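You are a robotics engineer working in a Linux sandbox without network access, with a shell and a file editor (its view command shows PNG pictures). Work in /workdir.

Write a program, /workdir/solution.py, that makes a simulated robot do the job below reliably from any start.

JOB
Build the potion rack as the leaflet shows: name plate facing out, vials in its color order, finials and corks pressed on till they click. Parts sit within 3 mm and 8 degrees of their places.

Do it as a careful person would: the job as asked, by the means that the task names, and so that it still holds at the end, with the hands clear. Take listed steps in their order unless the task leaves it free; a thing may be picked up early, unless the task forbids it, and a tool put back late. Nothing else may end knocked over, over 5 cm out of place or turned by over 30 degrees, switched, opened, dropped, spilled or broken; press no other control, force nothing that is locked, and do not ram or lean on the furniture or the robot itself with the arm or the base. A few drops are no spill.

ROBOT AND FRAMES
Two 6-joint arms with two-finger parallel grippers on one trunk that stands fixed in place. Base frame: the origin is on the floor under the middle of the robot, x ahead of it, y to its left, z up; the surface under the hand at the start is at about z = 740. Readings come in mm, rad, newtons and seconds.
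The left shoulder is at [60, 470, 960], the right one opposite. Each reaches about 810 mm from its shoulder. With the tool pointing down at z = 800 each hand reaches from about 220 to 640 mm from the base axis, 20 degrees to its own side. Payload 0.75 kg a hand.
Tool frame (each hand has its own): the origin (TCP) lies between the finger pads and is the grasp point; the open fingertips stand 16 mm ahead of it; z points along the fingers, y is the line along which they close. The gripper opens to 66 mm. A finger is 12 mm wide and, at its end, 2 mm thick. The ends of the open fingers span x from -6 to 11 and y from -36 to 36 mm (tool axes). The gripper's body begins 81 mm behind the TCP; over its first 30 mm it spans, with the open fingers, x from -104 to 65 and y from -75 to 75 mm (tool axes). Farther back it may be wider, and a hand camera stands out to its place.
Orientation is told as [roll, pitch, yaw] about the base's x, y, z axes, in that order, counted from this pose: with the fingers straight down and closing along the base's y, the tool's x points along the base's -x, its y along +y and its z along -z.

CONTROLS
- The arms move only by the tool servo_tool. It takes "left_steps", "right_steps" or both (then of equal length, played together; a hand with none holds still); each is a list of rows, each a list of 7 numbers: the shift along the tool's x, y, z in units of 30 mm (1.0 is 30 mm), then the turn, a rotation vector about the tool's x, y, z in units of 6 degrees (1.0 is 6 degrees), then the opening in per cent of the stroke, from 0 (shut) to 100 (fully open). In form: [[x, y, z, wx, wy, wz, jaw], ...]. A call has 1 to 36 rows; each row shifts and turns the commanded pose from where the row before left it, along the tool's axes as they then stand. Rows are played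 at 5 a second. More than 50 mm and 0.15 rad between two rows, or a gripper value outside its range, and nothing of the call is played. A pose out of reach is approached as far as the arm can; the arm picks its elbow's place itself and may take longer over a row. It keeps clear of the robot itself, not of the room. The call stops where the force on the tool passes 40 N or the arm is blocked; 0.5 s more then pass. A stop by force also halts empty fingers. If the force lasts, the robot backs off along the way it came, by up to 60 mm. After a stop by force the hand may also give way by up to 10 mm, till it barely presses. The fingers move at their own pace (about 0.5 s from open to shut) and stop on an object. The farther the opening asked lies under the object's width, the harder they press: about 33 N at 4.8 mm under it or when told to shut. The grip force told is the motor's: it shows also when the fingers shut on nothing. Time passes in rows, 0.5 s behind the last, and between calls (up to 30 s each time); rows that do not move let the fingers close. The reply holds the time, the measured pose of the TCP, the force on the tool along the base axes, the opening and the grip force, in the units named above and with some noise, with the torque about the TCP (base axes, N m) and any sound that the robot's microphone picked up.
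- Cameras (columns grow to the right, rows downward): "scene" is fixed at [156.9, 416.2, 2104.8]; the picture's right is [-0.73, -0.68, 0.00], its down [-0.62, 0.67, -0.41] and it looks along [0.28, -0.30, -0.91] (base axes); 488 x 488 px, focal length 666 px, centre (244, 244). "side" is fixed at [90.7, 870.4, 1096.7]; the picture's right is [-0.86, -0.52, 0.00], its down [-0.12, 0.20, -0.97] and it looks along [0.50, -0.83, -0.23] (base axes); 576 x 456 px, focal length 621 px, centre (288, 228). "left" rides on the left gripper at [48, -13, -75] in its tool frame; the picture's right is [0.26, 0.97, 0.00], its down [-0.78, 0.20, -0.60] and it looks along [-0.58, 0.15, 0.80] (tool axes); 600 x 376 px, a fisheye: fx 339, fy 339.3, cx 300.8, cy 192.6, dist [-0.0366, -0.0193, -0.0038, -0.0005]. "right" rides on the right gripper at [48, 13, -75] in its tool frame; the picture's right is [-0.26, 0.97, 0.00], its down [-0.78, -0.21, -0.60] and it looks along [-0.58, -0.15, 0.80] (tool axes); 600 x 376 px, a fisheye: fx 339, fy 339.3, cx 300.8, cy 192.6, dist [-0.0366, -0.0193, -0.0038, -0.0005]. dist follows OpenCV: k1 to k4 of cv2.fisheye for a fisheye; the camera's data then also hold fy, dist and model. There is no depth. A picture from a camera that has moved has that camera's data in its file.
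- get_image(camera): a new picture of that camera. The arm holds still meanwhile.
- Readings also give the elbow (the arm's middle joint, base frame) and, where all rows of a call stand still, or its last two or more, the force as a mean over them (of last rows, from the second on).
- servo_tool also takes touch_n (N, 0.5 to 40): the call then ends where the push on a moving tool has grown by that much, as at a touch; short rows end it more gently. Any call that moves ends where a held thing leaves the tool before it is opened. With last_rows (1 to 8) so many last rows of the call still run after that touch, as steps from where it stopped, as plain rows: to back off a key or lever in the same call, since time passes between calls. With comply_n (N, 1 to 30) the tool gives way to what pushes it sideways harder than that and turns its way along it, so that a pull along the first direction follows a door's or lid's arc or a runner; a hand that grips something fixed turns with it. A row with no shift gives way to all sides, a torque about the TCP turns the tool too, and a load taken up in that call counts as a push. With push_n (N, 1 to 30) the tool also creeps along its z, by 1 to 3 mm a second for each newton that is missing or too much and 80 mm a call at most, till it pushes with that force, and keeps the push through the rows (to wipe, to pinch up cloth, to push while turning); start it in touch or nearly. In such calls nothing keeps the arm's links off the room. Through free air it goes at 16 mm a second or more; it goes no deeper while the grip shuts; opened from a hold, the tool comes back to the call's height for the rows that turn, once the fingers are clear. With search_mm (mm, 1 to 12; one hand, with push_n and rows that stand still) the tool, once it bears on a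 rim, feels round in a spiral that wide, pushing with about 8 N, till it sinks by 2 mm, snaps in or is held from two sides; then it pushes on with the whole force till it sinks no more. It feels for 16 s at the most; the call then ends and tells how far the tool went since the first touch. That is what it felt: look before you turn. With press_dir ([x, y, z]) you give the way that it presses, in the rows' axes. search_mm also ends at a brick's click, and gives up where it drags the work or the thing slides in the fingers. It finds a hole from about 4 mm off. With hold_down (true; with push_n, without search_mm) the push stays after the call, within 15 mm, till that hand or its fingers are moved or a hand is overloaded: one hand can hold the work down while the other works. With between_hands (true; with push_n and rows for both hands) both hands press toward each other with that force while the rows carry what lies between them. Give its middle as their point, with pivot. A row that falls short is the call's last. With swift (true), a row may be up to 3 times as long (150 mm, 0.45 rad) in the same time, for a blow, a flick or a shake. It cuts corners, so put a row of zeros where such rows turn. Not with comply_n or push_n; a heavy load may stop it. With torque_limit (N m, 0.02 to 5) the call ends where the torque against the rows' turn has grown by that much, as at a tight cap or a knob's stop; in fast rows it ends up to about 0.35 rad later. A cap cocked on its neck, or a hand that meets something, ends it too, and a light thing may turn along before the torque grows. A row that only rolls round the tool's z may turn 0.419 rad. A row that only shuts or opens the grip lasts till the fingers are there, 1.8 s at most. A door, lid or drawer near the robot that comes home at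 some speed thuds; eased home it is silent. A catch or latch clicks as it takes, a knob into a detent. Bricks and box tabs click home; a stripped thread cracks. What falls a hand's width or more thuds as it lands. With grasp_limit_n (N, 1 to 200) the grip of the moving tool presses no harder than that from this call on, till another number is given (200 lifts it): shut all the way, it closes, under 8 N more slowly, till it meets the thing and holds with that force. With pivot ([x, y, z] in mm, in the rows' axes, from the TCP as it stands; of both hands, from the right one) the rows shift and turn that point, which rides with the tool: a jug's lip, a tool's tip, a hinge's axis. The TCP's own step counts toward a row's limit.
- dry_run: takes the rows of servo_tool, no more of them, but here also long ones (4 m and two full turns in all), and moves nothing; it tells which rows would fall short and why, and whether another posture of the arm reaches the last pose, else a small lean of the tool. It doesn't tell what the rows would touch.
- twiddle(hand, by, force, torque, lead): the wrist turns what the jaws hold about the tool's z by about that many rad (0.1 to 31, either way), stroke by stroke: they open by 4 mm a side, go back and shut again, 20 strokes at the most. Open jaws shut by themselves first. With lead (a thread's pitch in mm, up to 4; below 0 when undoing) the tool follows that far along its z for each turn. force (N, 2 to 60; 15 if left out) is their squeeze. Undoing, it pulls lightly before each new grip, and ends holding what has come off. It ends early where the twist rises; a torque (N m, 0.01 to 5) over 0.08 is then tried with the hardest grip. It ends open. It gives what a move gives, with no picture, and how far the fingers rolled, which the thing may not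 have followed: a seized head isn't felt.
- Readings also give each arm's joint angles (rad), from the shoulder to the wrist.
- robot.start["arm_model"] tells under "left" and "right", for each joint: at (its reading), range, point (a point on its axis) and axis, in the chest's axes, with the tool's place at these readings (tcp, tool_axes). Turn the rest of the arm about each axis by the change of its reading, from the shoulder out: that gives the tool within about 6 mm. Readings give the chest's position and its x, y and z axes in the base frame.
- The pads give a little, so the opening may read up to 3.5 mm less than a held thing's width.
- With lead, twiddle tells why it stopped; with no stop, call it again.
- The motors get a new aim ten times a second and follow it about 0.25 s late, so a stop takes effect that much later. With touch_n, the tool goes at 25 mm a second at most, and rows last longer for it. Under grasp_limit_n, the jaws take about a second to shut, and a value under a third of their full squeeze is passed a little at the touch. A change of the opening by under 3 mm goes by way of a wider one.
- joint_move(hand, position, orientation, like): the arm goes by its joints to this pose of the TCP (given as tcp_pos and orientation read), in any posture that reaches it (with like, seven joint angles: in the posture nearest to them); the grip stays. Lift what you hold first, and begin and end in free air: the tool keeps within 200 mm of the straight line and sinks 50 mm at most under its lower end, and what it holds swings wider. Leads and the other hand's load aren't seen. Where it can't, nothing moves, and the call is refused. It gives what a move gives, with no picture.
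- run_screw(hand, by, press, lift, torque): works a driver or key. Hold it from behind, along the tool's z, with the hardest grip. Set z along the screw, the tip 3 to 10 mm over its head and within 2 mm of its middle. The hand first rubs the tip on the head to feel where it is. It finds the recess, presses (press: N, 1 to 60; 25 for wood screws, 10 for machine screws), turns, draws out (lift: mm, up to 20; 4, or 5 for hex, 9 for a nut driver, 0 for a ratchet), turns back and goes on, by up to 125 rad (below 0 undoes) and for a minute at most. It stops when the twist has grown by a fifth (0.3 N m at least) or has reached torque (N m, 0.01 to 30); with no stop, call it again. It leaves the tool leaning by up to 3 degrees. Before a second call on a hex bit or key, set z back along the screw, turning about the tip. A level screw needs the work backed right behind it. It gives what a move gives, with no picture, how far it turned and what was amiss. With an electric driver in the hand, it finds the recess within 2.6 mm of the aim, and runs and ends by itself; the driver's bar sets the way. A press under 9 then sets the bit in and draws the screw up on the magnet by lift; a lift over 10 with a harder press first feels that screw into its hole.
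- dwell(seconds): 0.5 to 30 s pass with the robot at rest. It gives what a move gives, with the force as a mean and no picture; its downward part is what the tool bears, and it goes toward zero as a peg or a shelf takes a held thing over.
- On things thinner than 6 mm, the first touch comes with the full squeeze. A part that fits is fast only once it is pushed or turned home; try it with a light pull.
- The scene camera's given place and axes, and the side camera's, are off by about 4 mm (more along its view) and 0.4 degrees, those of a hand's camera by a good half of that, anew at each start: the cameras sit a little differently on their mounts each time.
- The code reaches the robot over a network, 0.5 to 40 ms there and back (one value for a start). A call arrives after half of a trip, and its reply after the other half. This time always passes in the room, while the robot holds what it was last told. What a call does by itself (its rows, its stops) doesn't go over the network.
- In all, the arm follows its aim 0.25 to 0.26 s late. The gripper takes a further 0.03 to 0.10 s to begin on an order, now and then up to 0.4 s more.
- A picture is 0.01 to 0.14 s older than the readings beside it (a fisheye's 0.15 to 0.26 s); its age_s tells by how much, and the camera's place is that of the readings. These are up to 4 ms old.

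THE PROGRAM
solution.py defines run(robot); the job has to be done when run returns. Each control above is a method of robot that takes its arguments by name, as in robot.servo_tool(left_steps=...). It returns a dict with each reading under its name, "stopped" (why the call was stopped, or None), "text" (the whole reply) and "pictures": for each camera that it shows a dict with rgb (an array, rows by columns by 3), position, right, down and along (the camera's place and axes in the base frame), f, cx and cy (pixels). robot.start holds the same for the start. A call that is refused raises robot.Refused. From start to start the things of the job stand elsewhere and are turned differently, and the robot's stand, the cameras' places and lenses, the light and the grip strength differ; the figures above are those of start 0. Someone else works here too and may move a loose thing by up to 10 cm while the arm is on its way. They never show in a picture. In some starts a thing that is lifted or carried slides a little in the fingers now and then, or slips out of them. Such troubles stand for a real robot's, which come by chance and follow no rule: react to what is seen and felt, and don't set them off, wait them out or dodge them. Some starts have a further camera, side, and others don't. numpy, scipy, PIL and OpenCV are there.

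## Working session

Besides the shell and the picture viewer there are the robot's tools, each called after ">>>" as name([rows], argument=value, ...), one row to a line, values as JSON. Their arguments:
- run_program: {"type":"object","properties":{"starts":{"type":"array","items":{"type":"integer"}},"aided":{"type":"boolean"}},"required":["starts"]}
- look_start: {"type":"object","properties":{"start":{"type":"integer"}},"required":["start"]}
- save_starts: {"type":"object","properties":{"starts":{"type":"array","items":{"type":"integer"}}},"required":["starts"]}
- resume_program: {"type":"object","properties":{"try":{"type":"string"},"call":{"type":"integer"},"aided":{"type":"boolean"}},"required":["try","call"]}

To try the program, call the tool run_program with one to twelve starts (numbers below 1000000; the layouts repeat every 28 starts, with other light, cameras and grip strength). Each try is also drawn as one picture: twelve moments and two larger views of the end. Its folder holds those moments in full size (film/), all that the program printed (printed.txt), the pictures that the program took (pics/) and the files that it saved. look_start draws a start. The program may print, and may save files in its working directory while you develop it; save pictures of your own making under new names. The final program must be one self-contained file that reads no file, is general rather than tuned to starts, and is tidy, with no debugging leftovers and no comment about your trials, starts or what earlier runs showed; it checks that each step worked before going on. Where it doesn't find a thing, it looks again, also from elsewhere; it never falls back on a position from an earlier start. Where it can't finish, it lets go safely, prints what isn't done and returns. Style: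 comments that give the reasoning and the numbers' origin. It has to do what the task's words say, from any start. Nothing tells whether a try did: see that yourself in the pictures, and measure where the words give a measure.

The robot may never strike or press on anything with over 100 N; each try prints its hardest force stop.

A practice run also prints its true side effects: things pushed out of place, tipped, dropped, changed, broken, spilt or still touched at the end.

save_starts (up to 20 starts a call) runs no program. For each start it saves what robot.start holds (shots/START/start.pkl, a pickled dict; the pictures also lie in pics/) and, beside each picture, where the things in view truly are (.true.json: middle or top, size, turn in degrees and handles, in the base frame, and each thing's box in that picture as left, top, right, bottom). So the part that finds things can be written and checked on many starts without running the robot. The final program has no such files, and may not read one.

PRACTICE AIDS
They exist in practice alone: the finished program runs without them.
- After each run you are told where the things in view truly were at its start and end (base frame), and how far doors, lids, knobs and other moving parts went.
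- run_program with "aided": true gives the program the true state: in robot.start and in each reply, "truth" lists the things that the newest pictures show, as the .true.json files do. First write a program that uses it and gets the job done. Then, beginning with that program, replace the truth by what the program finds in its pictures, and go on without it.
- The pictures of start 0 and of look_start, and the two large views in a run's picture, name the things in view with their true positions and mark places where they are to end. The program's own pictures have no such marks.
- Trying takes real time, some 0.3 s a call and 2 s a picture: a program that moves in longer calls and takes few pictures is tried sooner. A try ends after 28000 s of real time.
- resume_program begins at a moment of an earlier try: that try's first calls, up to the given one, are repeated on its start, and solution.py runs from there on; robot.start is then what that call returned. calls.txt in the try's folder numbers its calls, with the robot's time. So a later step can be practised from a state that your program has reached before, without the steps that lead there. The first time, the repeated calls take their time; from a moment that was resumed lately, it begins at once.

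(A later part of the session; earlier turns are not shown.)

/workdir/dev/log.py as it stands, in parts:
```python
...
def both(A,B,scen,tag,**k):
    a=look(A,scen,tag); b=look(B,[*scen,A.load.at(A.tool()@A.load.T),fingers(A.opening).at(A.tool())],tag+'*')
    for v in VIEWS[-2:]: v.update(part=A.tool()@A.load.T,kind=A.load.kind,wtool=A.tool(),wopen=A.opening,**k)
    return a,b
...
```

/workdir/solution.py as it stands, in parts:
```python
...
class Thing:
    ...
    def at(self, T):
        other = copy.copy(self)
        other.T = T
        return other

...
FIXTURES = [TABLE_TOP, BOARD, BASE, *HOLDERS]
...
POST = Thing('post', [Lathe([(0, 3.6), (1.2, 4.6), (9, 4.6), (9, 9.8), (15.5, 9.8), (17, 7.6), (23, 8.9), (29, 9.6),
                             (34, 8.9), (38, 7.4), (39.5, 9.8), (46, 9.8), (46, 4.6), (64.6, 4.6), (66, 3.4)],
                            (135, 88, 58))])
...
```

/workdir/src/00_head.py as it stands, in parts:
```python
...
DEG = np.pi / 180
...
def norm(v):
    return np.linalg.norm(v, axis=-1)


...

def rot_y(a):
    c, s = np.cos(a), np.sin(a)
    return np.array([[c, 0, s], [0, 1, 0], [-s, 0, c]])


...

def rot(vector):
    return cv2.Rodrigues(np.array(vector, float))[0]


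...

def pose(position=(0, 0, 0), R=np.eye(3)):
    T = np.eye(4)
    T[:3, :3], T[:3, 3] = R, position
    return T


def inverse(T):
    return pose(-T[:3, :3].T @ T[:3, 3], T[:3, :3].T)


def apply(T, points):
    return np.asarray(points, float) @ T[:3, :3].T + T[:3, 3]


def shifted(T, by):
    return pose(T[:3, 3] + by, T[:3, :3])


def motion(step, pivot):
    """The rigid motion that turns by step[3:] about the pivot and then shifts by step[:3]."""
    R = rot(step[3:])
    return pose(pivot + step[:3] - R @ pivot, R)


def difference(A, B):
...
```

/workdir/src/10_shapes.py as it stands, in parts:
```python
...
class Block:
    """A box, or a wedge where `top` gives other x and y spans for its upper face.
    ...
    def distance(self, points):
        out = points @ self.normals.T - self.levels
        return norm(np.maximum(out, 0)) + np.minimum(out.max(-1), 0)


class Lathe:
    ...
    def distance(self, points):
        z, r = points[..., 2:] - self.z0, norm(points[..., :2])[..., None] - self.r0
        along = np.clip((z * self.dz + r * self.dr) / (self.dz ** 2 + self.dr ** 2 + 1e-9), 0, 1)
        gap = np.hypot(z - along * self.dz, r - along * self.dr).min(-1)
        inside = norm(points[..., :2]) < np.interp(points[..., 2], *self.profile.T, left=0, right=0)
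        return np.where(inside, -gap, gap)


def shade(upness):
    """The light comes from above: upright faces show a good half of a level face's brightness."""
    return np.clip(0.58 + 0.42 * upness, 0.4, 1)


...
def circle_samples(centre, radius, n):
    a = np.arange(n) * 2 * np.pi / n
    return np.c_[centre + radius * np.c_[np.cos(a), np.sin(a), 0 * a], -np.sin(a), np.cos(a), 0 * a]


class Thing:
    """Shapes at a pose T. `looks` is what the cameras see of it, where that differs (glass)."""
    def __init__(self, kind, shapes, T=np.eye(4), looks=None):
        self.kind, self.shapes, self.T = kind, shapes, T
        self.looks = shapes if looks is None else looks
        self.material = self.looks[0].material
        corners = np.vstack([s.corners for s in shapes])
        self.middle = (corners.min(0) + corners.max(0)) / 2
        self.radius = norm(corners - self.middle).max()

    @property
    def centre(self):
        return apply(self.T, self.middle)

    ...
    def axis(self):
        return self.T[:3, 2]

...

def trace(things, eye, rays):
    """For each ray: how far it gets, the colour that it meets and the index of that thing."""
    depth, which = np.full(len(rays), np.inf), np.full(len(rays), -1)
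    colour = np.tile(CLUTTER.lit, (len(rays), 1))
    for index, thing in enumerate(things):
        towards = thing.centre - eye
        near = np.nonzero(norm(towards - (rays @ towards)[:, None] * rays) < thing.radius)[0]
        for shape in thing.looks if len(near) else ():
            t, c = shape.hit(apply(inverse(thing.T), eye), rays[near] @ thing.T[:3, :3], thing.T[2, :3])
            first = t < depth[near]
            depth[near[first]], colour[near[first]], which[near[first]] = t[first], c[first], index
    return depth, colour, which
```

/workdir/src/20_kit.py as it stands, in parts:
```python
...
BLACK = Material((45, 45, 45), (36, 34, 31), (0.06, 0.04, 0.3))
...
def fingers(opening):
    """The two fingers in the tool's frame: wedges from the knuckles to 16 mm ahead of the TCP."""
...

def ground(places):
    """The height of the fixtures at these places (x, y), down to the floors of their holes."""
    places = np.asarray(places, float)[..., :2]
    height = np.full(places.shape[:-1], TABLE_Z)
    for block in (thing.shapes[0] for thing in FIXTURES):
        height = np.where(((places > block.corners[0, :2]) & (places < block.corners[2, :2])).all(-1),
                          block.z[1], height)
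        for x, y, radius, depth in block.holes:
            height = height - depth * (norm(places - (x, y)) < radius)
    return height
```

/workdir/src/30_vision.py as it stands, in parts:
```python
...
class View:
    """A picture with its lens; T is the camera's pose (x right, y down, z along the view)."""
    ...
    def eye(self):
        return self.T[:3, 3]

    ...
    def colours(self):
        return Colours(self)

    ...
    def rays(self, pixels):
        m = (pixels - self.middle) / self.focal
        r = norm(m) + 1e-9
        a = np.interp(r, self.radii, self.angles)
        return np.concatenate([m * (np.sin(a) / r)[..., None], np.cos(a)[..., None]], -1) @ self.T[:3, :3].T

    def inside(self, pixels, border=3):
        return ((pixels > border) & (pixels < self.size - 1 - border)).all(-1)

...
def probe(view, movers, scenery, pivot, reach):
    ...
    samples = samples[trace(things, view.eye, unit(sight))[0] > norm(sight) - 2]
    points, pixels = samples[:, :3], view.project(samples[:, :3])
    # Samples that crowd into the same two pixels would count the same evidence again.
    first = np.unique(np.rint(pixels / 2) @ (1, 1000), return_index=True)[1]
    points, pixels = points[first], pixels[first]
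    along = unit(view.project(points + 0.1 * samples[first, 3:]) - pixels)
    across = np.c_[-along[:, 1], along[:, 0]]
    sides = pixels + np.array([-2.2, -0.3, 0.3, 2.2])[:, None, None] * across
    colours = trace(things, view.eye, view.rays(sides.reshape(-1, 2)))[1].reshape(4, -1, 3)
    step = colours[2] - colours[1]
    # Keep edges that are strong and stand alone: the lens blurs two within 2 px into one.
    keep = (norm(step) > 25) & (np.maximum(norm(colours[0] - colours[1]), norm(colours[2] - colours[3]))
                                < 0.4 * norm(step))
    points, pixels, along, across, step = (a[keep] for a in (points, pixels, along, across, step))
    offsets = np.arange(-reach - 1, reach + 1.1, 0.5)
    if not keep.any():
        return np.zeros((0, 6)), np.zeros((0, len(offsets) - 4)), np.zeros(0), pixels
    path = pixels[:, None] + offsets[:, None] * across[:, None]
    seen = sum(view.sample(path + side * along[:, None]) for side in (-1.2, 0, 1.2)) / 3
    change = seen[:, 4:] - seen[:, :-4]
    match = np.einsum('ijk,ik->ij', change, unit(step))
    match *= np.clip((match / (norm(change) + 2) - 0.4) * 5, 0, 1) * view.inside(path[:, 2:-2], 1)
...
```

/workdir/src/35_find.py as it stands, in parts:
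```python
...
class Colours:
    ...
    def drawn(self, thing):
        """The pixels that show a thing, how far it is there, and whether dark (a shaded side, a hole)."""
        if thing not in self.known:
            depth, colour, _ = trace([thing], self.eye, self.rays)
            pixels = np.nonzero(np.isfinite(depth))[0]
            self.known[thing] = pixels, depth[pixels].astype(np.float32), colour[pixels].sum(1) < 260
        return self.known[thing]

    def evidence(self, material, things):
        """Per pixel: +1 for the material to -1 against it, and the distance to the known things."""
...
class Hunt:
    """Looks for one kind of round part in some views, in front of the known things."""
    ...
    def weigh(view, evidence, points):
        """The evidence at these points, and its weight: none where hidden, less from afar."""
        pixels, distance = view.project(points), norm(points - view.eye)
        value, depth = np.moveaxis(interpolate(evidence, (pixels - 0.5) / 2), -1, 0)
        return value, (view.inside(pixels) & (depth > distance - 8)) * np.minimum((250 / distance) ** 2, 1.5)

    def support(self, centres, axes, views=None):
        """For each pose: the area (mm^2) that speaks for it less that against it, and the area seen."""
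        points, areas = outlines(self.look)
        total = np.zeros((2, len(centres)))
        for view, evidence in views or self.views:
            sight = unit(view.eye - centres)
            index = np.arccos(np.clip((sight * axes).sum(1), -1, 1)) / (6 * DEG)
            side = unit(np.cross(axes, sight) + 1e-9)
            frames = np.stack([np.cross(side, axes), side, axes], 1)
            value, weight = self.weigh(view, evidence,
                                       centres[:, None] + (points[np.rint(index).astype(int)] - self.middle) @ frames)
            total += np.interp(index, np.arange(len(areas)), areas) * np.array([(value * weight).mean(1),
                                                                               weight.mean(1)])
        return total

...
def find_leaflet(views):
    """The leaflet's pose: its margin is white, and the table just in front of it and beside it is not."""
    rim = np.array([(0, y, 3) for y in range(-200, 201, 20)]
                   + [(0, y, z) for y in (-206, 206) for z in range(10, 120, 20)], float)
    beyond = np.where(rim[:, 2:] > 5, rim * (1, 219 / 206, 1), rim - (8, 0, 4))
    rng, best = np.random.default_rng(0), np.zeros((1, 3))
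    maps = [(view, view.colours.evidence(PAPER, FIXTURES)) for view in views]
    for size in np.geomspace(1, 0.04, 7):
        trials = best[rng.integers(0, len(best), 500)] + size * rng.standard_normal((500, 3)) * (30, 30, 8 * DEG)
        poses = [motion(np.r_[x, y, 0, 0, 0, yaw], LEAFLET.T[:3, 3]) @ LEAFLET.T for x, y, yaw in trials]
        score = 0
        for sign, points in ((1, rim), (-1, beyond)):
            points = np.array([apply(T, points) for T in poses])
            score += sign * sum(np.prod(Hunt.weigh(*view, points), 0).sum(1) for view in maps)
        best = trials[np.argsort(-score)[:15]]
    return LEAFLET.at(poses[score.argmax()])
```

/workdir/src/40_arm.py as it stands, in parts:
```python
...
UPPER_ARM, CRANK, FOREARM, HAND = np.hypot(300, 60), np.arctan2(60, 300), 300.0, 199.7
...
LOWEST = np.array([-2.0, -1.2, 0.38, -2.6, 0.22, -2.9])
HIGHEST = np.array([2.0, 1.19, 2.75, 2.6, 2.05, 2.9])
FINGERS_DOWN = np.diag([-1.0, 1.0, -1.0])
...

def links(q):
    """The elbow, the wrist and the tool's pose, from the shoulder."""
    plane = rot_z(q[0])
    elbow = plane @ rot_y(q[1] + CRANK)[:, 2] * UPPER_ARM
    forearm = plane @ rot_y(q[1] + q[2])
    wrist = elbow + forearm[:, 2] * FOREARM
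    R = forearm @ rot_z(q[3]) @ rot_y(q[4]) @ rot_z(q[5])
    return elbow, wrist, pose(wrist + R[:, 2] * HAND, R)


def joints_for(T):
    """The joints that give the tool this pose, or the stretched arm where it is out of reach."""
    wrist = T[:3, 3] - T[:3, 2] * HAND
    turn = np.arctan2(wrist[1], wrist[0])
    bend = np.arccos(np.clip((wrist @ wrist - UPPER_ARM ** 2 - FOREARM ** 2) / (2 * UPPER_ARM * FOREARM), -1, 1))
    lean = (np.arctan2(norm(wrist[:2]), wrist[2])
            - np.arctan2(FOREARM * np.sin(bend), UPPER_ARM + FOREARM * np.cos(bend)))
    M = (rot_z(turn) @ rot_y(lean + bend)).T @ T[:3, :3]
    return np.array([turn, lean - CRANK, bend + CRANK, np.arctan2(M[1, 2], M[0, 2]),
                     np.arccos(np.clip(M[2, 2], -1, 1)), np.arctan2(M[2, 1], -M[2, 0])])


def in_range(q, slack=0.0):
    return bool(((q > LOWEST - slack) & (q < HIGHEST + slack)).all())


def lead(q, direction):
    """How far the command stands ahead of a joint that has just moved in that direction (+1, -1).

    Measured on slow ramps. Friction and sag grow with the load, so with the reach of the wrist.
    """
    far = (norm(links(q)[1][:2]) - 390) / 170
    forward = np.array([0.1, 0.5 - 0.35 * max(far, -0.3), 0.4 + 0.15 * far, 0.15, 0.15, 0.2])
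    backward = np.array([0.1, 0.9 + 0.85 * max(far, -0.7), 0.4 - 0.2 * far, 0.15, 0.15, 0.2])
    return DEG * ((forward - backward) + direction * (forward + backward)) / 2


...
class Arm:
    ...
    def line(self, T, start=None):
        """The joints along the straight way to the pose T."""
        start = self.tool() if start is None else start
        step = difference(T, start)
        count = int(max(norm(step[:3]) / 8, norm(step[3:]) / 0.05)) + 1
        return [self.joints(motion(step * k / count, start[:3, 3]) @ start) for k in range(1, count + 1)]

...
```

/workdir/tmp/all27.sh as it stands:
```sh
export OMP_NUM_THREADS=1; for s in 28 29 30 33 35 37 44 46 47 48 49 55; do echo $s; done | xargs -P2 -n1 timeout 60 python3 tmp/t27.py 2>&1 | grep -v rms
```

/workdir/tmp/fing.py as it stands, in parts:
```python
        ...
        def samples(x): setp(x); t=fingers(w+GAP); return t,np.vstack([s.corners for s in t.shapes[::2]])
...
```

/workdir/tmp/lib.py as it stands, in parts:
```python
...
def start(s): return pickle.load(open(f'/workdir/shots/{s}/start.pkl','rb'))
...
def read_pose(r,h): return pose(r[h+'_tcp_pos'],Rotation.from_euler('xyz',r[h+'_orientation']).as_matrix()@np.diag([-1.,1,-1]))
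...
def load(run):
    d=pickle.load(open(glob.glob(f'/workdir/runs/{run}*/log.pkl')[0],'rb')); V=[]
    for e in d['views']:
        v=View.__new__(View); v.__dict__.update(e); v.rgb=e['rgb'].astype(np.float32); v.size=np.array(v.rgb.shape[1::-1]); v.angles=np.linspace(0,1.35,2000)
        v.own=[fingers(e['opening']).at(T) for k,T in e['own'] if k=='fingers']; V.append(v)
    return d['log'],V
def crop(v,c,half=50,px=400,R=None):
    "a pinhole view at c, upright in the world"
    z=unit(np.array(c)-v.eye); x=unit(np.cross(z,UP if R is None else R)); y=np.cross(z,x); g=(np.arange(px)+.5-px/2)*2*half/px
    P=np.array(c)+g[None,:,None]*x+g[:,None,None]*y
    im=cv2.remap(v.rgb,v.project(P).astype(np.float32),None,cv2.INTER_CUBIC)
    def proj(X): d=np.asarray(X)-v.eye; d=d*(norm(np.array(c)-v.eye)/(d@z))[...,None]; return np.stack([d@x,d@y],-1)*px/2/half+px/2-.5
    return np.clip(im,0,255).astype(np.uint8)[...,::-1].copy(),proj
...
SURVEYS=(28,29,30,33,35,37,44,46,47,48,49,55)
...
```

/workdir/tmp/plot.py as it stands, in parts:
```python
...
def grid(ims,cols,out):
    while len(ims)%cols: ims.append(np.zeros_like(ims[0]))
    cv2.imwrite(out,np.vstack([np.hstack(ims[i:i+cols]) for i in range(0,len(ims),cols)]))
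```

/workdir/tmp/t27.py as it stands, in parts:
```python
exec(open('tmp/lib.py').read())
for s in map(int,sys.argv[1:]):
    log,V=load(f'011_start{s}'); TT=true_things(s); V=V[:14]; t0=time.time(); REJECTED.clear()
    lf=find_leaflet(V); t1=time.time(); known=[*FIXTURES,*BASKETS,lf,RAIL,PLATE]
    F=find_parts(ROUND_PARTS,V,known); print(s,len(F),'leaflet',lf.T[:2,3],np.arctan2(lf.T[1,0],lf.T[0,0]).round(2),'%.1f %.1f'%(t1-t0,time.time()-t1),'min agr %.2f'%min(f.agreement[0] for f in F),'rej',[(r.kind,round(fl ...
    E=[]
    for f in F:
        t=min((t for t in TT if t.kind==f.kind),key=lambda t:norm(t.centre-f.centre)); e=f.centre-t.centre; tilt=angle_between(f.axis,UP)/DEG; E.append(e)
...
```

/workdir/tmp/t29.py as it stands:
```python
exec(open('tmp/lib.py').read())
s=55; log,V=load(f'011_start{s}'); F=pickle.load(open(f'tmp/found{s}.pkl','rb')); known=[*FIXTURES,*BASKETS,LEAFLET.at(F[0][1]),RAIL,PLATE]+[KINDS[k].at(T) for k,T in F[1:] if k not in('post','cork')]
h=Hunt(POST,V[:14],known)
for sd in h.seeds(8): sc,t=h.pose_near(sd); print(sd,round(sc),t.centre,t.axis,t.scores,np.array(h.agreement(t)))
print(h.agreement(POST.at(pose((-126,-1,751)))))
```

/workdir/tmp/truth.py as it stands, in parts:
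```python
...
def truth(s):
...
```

```bash
cd /workdir && cat >> tmp/t29.py <<'E'
t=POST.at(pose((-126,-1,751))); ims=[]
for k,ve in enumerate(h.views):
    g=h.support(t.centre[None],t.axis[None],[ve])[:,0]
    if g[1]>30:
        print(k,g); v=ve[0]; ims.append(crop(v,t.centre,45,180)[0]); w=copy.copy(v); w.rgb=cv2.resize(cv2.applyColorMap(((ve[1][...,0]+1)*127).astype(np.uint8),cv2.COLORMAP_JET),None,fx=2,fy=2)[...,::-1].astype(np.float32)
        ims.append(crop(w,t.centre,45,180)[0])
grid(ims,len(ims),'tmp/a.png')
E
OMP_NUM_THREADS=1 timeout 100 python3 tmp/t29.py | tail -8
```

```text
[-176. -220.  752.] -1141 [-177.51 -223.92  771.03] [-0.14 -0.39  0.91] [-1366.29     -inf -1140.95 -1206.51 -1192.71 -1353.62 -1292.88] [-0.46  3.48]
(np.float64(0.15537854380559865), np.float64(1.6351082491369706))
1 [161.14 387.18]
3 [-17.91  32.58]
5 [ -3.03 111.11]
8 [ 75.65 385.54]
10 [ 0.57 64.96]
12 [-17.05 195.11]
```

View /workdir/tmp/a.png

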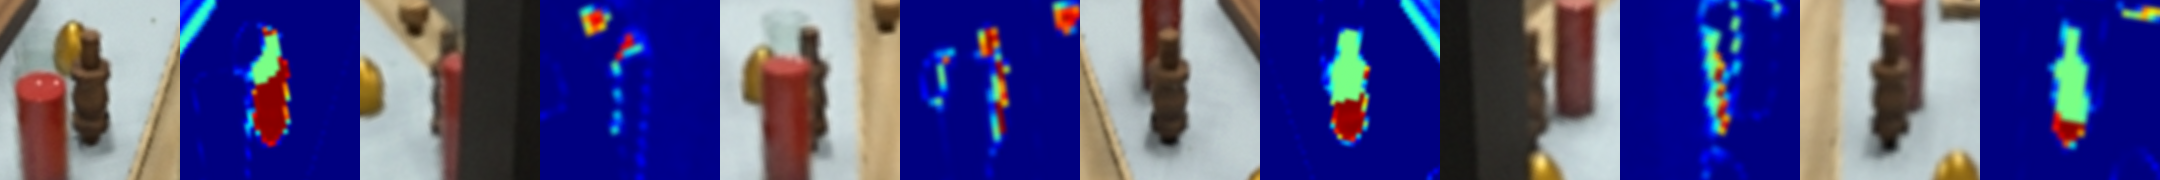

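```bash
cd /workdir && python3 - <<'E'
p='src/35_find.py'; s=open(p).read()
s=s.replace("colour[pixels].sum(1) < 260\n","dark\n").replace("            self.known[thing] = pixels,","            dark = (colour[pixels].sum(1) < 260) & isinstance(thing.looks[0], Block)\n            self.known[thing] = pixels,")
s=s.replace('''np.array([(value * weight).mean(1),
                                                                               weight.mean(1)])''','''(np.array([value, abs(value)]) * weight).mean(2)''')
s=s.replace("less that against it, and the area seen.","less that against it, and the sum of both.")
s=s.replace('''            score += sign * sum(np.prod(Hunt.weigh(*view, points), 0).sum(1) for view in maps)''','''            for view in maps:
                value, weight = Hunt.weigh(*view, points)
                score += sign * (value * (weight > 0)).sum(1)''')
s=s.replace("for z in range(10, 120, 20)","for z in range(10, 200, 15)").replace("maps = [(view, view.colours.evidence(PAPER, FIXTURES))","maps = [(view, view.colours.evidence(PAPER, [*FIXTURES, *BASKETS]))")
s=s.replace("(30, 30, 8 * DEG)","(30, 50, 8 * DEG)").replace("np.geomspace(1, 0.04, 7)","np.geomspace(1, 0.03, 9)")
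open(p,'w').write(s)
p='src/30_vision.py'; s=open(p).read()
s=s.replace('''        return ((pixels > border) & (pixels < self.size - 1 - border)).all(-1)''','''        """Within the picture, whose corners are black from 340 px off its middle."""
        return ((pixels > border) & (pixels < self.size - 1 - border)).all(-1) & (norm(pixels - self.middle) < 335)''')
open(p,'w').write(s)
E
sed -i 's/V=V\[:14\]; t0/S=V[14]; S.own=[]; S.balance(FIXTURES); V=V[:14]; t0/; s/find_leaflet(V)/find_leaflet(V+[S])/' tmp/t27.py; sh tmp/all27.sh
cat > tmp/t30.py <<'E'
exec(open('tmp/lib.py').read())
ims=[]
for s in SURVEYS:
    log,V=load(f'011_start{s}'); F=pickle.load(open(f'tmp/found{s}.pkl','rb')); im,pr=crop(V[14],(280,0,850),330,300,R=(1,0,0)); 
    for q in pr(apply(F[0][1],LEAFLET.shapes[0].samples[:,:3])): cv2.circle(im,tuple(np.rint(q).astype(int)),0,(0,0,255),-1)
    ims.append(im)
grid(ims,6,'tmp/a.png')
E
OMP_NUM_THREADS=1 timeout 100 python3 tmp/t30.py
```

```text
29 14 leaflet [243.43  27.31] -0.02 4.0 8.6 min agr 0.73 rej [('red', 0.6)]
28 14 leaflet [194.09   0.07] -0.01 3.9 9.2 min agr 0.90 rej [('yellow', 0.37), ('blue', 1.0), ('blue', 1.0)]
30 14 leaflet [219.49 -20.94] 0.05 4.0 10.3 min agr 0.74 rej [('red', 0.62), ('yellow', 0.04), ('blue', 0.96), ('blue', 1.0)]
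    yellow [ 67. 347. 792.] err [-0.75 -0.44 -0.3 ] tilt 24 true 24 axis [0.03 0.41 0.91] [0.94 3.72] [ 0.5 -inf] [ 7.21 -9.12]
33 14 leaflet [199.    61.94] 0.07 3.9 10.4 min agr 0.80 rej [('yellow', 0.07), ('blue', 0.76), ('post', 0.99)]
    green [ 29. 380. 753.] err [-0.71  0.18  1.08] tilt 91 true 90 axis [-0.    1.   -0.02] [1.  4.1] [0.14 -inf] [2.09 0.41]
    blue [-32. 386. 753.] err [ 0.32 -0.05  1.04] tilt 90 true 90 axis [ 0.03  1.   -0.01] [0.99 4.12] [0.06 -inf] [1.46 0.39]
35 14 leaflet [230.5   2.8] 0.05 4.1 9.5 min agr 0.77 rej [('red', 0.63)]
    blue [210. 167. 777.] err [ 0.72 -0.16  1.13] tilt 50 true 50 axis [ 0.77 -0.02  0.64] [0.98 1.26] [0.29 -inf] [ 4.76 -6.38]
37 14 leaflet [212.79 -13.3 ] -0.07 4.2 10.3 min agr 0.27 rej []
    cork [ 124. -171.  763.] err [-0.17 -1.   -0.  ] tilt 0 true 0 axis [0. 0. 1.] [0.27 1.11] [1.   0.33] []
44 14 leaflet [250.93  31.33] -0.03 3.8 8.6 min agr 0.69 rej []
    red [209. 119. 757.] err [ 1.26 -0.6   0.02] tilt 85 true 85 axis [1.   0.06 0.08] [0.96 1.67] [-0.16  -inf] [ 1.01 -2.59]
46 14 leaflet [234.08 -93.66] 0.19 3.9 9.5 min agr 0.80 rej []
    yellow [112. 347. 792.] err [-0.75 -0.44  0.12] tilt 21 true 21 axis [0.01 0.37 0.93] [0.97 3.7 ] [0.63 -inf] [ 7.02 -9.25]
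47 14 leaflet [237.96   2.39] 0.08 3.7 8.2 min agr 0.88 rej [('yellow', 0.05)]
    purple [126. 347. 792.] err [-0.04 -0.05  0.38] tilt 21 true 21 axis [0.01 0.37 0.93] [0.92 3.48] [0.62 -inf] [ 6.9  -9.33]
48 14 leaflet [227.69  11.68] -0.1 3.7 8.2 min agr 0.85 rej []
    blue [ 46. 376. 753.] err [-0.66 -0.33  0.37] tilt 90 true 90 axis [-0.13  0.99 -0.01] [0.85 3.66] [0.15 -inf] [ 2.89 -0.75]
49 14 leaflet [251.77 -72.37] 0.01 3.9 9.0 min agr 0.61 rej [('red', 0.64)]
55 14 leaflet [225.01 -59.28] 0.04 4.1 8.9 min agr 0.69 rej [('blue', 0.26), ('blue', 0.71)]
```

View /workdir/tmp/a.png

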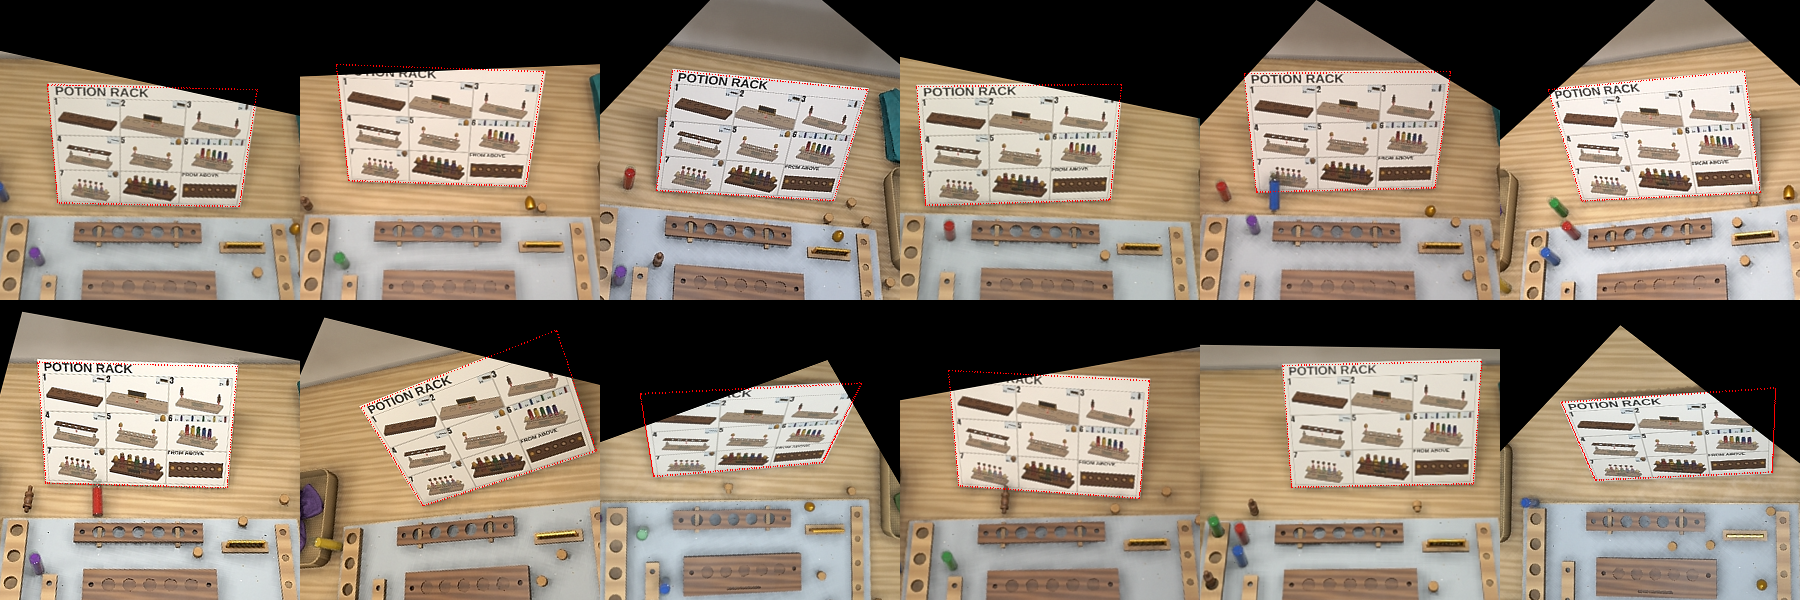

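```bash
cd /workdir
python3 - <<'E'
import re
def sub(p,pairs):
    s=open(p).read()
    for a,b in pairs:
        assert a in s,(p,a); s=s.replace(a,b,1)
    open(p,'w').write(s)
s=open('src/00_head.py').read()
a=s.index("def rot_y(a):"); b=s.index("def rot(vector)")
s=s[:a]+'''def rot_about(axis, a):
    """The rotation about a coordinate axis; like the next few, it takes arrays of angles or poses too."""
    i, j, R = (axis + 1) % 3, (axis + 2) % 3, np.zeros((*np.shape(a), 3, 3))
    R[..., axis, axis], R[..., i, i], R[..., j, j], R[..., j, i], R[..., i, j] = 1, np.cos(a), np.cos(a), np.sin(a), -np.sin(a)
    return R


rot_x, rot_y, rot_z = (functools.partial(rot_about, axis) for axis in range(3))


'''+s[b:]
a=s.index("def pose(position"); b=s.index("def motion(")
s=s[:a]+'''def pose(position=(0, 0, 0), R=np.eye(3)):
    T = np.zeros((*np.broadcast_shapes(np.shape(position)[:-1], R.shape[:-2]), 4, 4))
    T[..., :3, :3], T[..., :3, 3], T[..., 3, 3] = R, position, 1
    return T


def turned(R):
    return pose(R=R)


def inverse(T):
    return pose(-T[:3, :3].T @ T[:3, 3], T[:3, :3].T)


def apply(T, points):
    moved = np.asarray(points, float) @ T[..., :3, :3].swapaxes(-1, -2)
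    return moved + (T[:3, 3] if T.ndim == 2 else T[..., None, :3, 3])


def shifted(T, by):
    return pose(T[..., :3, 3] + by, T[..., :3, :3])


'''+s[b:]
open('src/00_head.py','w').write(s)
s=open('src/40_arm.py').read()
a=s.index("def links(q):"); b=s.index("def lead(")
s=s[:a]+'''def links(q):
    """The elbow, the wrist and the tool's pose, from the shoulder."""
    q = np.moveaxis(q, -1, 0)
    plane = rot_z(q[0])
    elbow = (plane @ rot_y(q[1] + CRANK))[..., 2] * UPPER_ARM
    forearm = plane @ rot_y(q[1] + q[2])
    wrist = elbow + forearm[..., 2] * FOREARM
    R = forearm @ rot_z(q[3]) @ rot_y(q[4]) @ rot_z(q[5])
    return elbow, wrist, pose(wrist + R[..., 2] * HAND, R)


def joints_for(T):
    """The joints that give the tool this pose, or the stretched arm where it is out of reach."""
    wrist = T[..., :3, 3] - T[..., :3, 2] * HAND
    turn = np.arctan2(wrist[..., 1], wrist[..., 0])
    bend = np.arccos(np.clip((norm(wrist) ** 2 - UPPER_ARM ** 2 - FOREARM ** 2) / (2 * UPPER_ARM * FOREARM), -1, 1))
    lean = (np.arctan2(norm(wrist[..., :2]), wrist[..., 2])
            - np.arctan2(FOREARM * np.sin(bend), UPPER_ARM + FOREARM * np.cos(bend)))
    M = (rot_z(turn) @ rot_y(lean + bend)).swapaxes(-1, -2) @ T[..., :3, :3]
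    return np.stack([turn, lean - CRANK, bend + CRANK, np.arctan2(M[..., 1, 2], M[..., 0, 2]),
                     np.arccos(np.clip(M[..., 2, 2], -1, 1)), np.arctan2(M[..., 2, 1], -M[..., 2, 0])], -1)


def reserve(q):
    """How far the joints are inside their ranges."""
    return np.minimum(q - LOWEST, HIGHEST - q).min(-1)


def pointing(heading, tilt):
    """The tool's axes with the fingers tilted from straight down towards a heading, the camera behind them."""
    return rot_z(heading) @ rot_y(-tilt) @ FINGERS_DOWN


'''+s[b:]
open('src/40_arm.py','w').write(s)
sub('src/10_shapes.py',[('''        return norm(np.maximum(out, 0)) + np.minimum(out.max(-1), 0)
''','''        gap = norm(np.maximum(out, 0)) + np.minimum(out.max(-1), 0)
        for x, y, radius, depth in self.holes:
            floor = self.z[1] - depth if depth < self.z[1] - self.z[0] else -np.inf
            gap = np.maximum(gap, np.minimum(radius - norm(points[..., :2] - (x, y)), points[..., 2] - floor))
        return gap

    def shell(self, pitch):
        """Points all over the surface."""
        c = self.corners[[0, 4, 3, 7, 1, 5, 2, 6]].reshape(2, 2, 2, 3)
        steps = [np.linspace(0, 1, int(norm(np.diff(c, axis=k)).mean() / pitch) + 2) for k in range(3)]
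        mix = np.array([w for w in itertools.product(*steps) if {0, 1} & set(w)])
        return np.einsum('ni,nj,nk,ijkd->nd', *(np.c_[1 - w, w] for w in mix.T), c)
'''),('''        return np.where(inside, -gap, gap)
''','''        return np.where(inside, -gap, gap)

    def shell(self, pitch):
        z, r = self.profile[1:-1].T
        return np.vstack([circle_samples((0, 0, h), np.interp(h, z, r), 10)[:, :3]
                          for h in np.linspace(z[0], z[-1], int(np.ptp(z) / pitch) + 2)])
'''),('''        corners = np.vstack([s.corners for s in shapes])
        self.middle = (corners.min(0) + corners.max(0)) / 2
        self.radius = norm(corners - self.middle).max()
''','''        self.corners = np.vstack([s.corners for s in shapes])
        self.middle = (self.corners.min(0) + self.corners.max(0)) / 2
        self.radius = norm(self.corners - self.middle).max()
'''),('''def trace(things''','''def gaps(points, things, far=25.0):
    """How far each point is from the nearest of the things, or `far` if it is farther."""
    flat = points.reshape(-1, 3)
    found, low, high = np.full(len(flat), far), flat.min(0), flat.max(0)
    for thing in things:
        corners = apply(thing.T, thing.corners)
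        a, b = corners.min(0) - far, corners.max(0) + far
        if (a < high).all() and (b > low).all():
            near = np.nonzero(flat[:, 2] < b[2])[0]
            for k in (1, 0):
                near = near[(flat[near, k] > a[k]) & (flat[near, k] < b[k])]
            found[near] = np.minimum(found[near], thing.distance(flat[near]))
    return found.reshape(points.shape[:-1])


def trace(things''')])
sub('src/30_vision.py',[('''    colours = trace(things, view.eye, view.rays(sides.reshape(-1, 2)))[1].reshape(4, -1, 3)
''','''    _, colours, which = trace(things, view.eye, view.rays(sides.reshape(-1, 2)))
    colours, which = colours.reshape(4, -1, 3), which.reshape(4, -1)
'''),('''    # Keep edges that are strong and stand alone: the lens blurs two within 2 px into one.
    keep = (norm(step) > 25) & (np.maximum(norm(colours[0] - colours[1]), norm(colours[2] - colours[3]))
                                < 0.4 * norm(step))
''','''    # Keep edges that are strong, the more so if only the shading makes them, and that stand alone:
    # the lens blurs two within 2 px into one.
    keep = norm(step) > np.where(which[1] == which[2], 48, 25)
    keep &= np.maximum(norm(colours[0] - colours[1]), norm(colours[2] - colours[3])) < 0.4 * norm(step)
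''')])
sub('src/20_kit.py',[('''def ground(places):''','''# The rest of the hand: its body, the camera (on one side or the other) and the block across from it.
HAND_BODY = [Block(x, y, z, BLACK, pitch=None) for x, y, z in (((-36, 28), (-75, 75), (-150, -81)),
                                                             ((28, 67), (-26, 26), (-112, -71)),
                                                             ((-104, -36), (-23, 23), (-152, -104)),
                                                             ((-38, 38), (-38, 38), (-230, -150)))]


def hand(opening):
    return Thing('hand', [*fingers(opening).shapes, *HAND_BODY])


def ground(places):''')])
E
cat > tmp/build.py <<'E'
import glob,sys
out=''.join(open(f).read() for f in sorted(glob.glob('/workdir/src/*.py')))
if sys.argv[1]=='final': out=''.join(l for l in out.splitlines(True) if not l.rstrip().endswith('#dev'))
elif sys.argv[1]!='-': out+='\n\n'+open(sys.argv[1]).read()
compile(out,'solution.py','exec'); open('/workdir/solution.py','w').write(out); print(len(out.splitlines()),'lines')
E
cat > tmp/t31.py <<'E'
exec(open('tmp/lib.py').read())
ims=[]
for s,cam in((0,'side'),(5,'side'),(12,'side'),(15,'side')):
    st=start(s); v=View(st['pictures'][cam]); T=read_pose(st,'left')
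    im,pr=crop(v,apply(T,(0,0,-100)),170,450)
    for b in hand(66).shapes:
        c=pr(apply(T,b.corners)).round().astype(int)
        for i,j in [(i,(i+1)%4) for i in range(4)]+[(4+i,4+(i+1)%4) for i in range(4)]+[(i,i+4) for i in range(4)]: cv2.line(im,tuple(c[i]),tuple(c[j]),(0,255,255))
    ims.append(im)
grid(ims,4,'tmp/a.png'); print([len(b.shell(7)) for b in hand(66).shapes])
E
OMP_NUM_THREADS=1 python3 tmp/t31.py
```

```text
[138, 230, 138, 230, 1082, 266, 380, 772]
```

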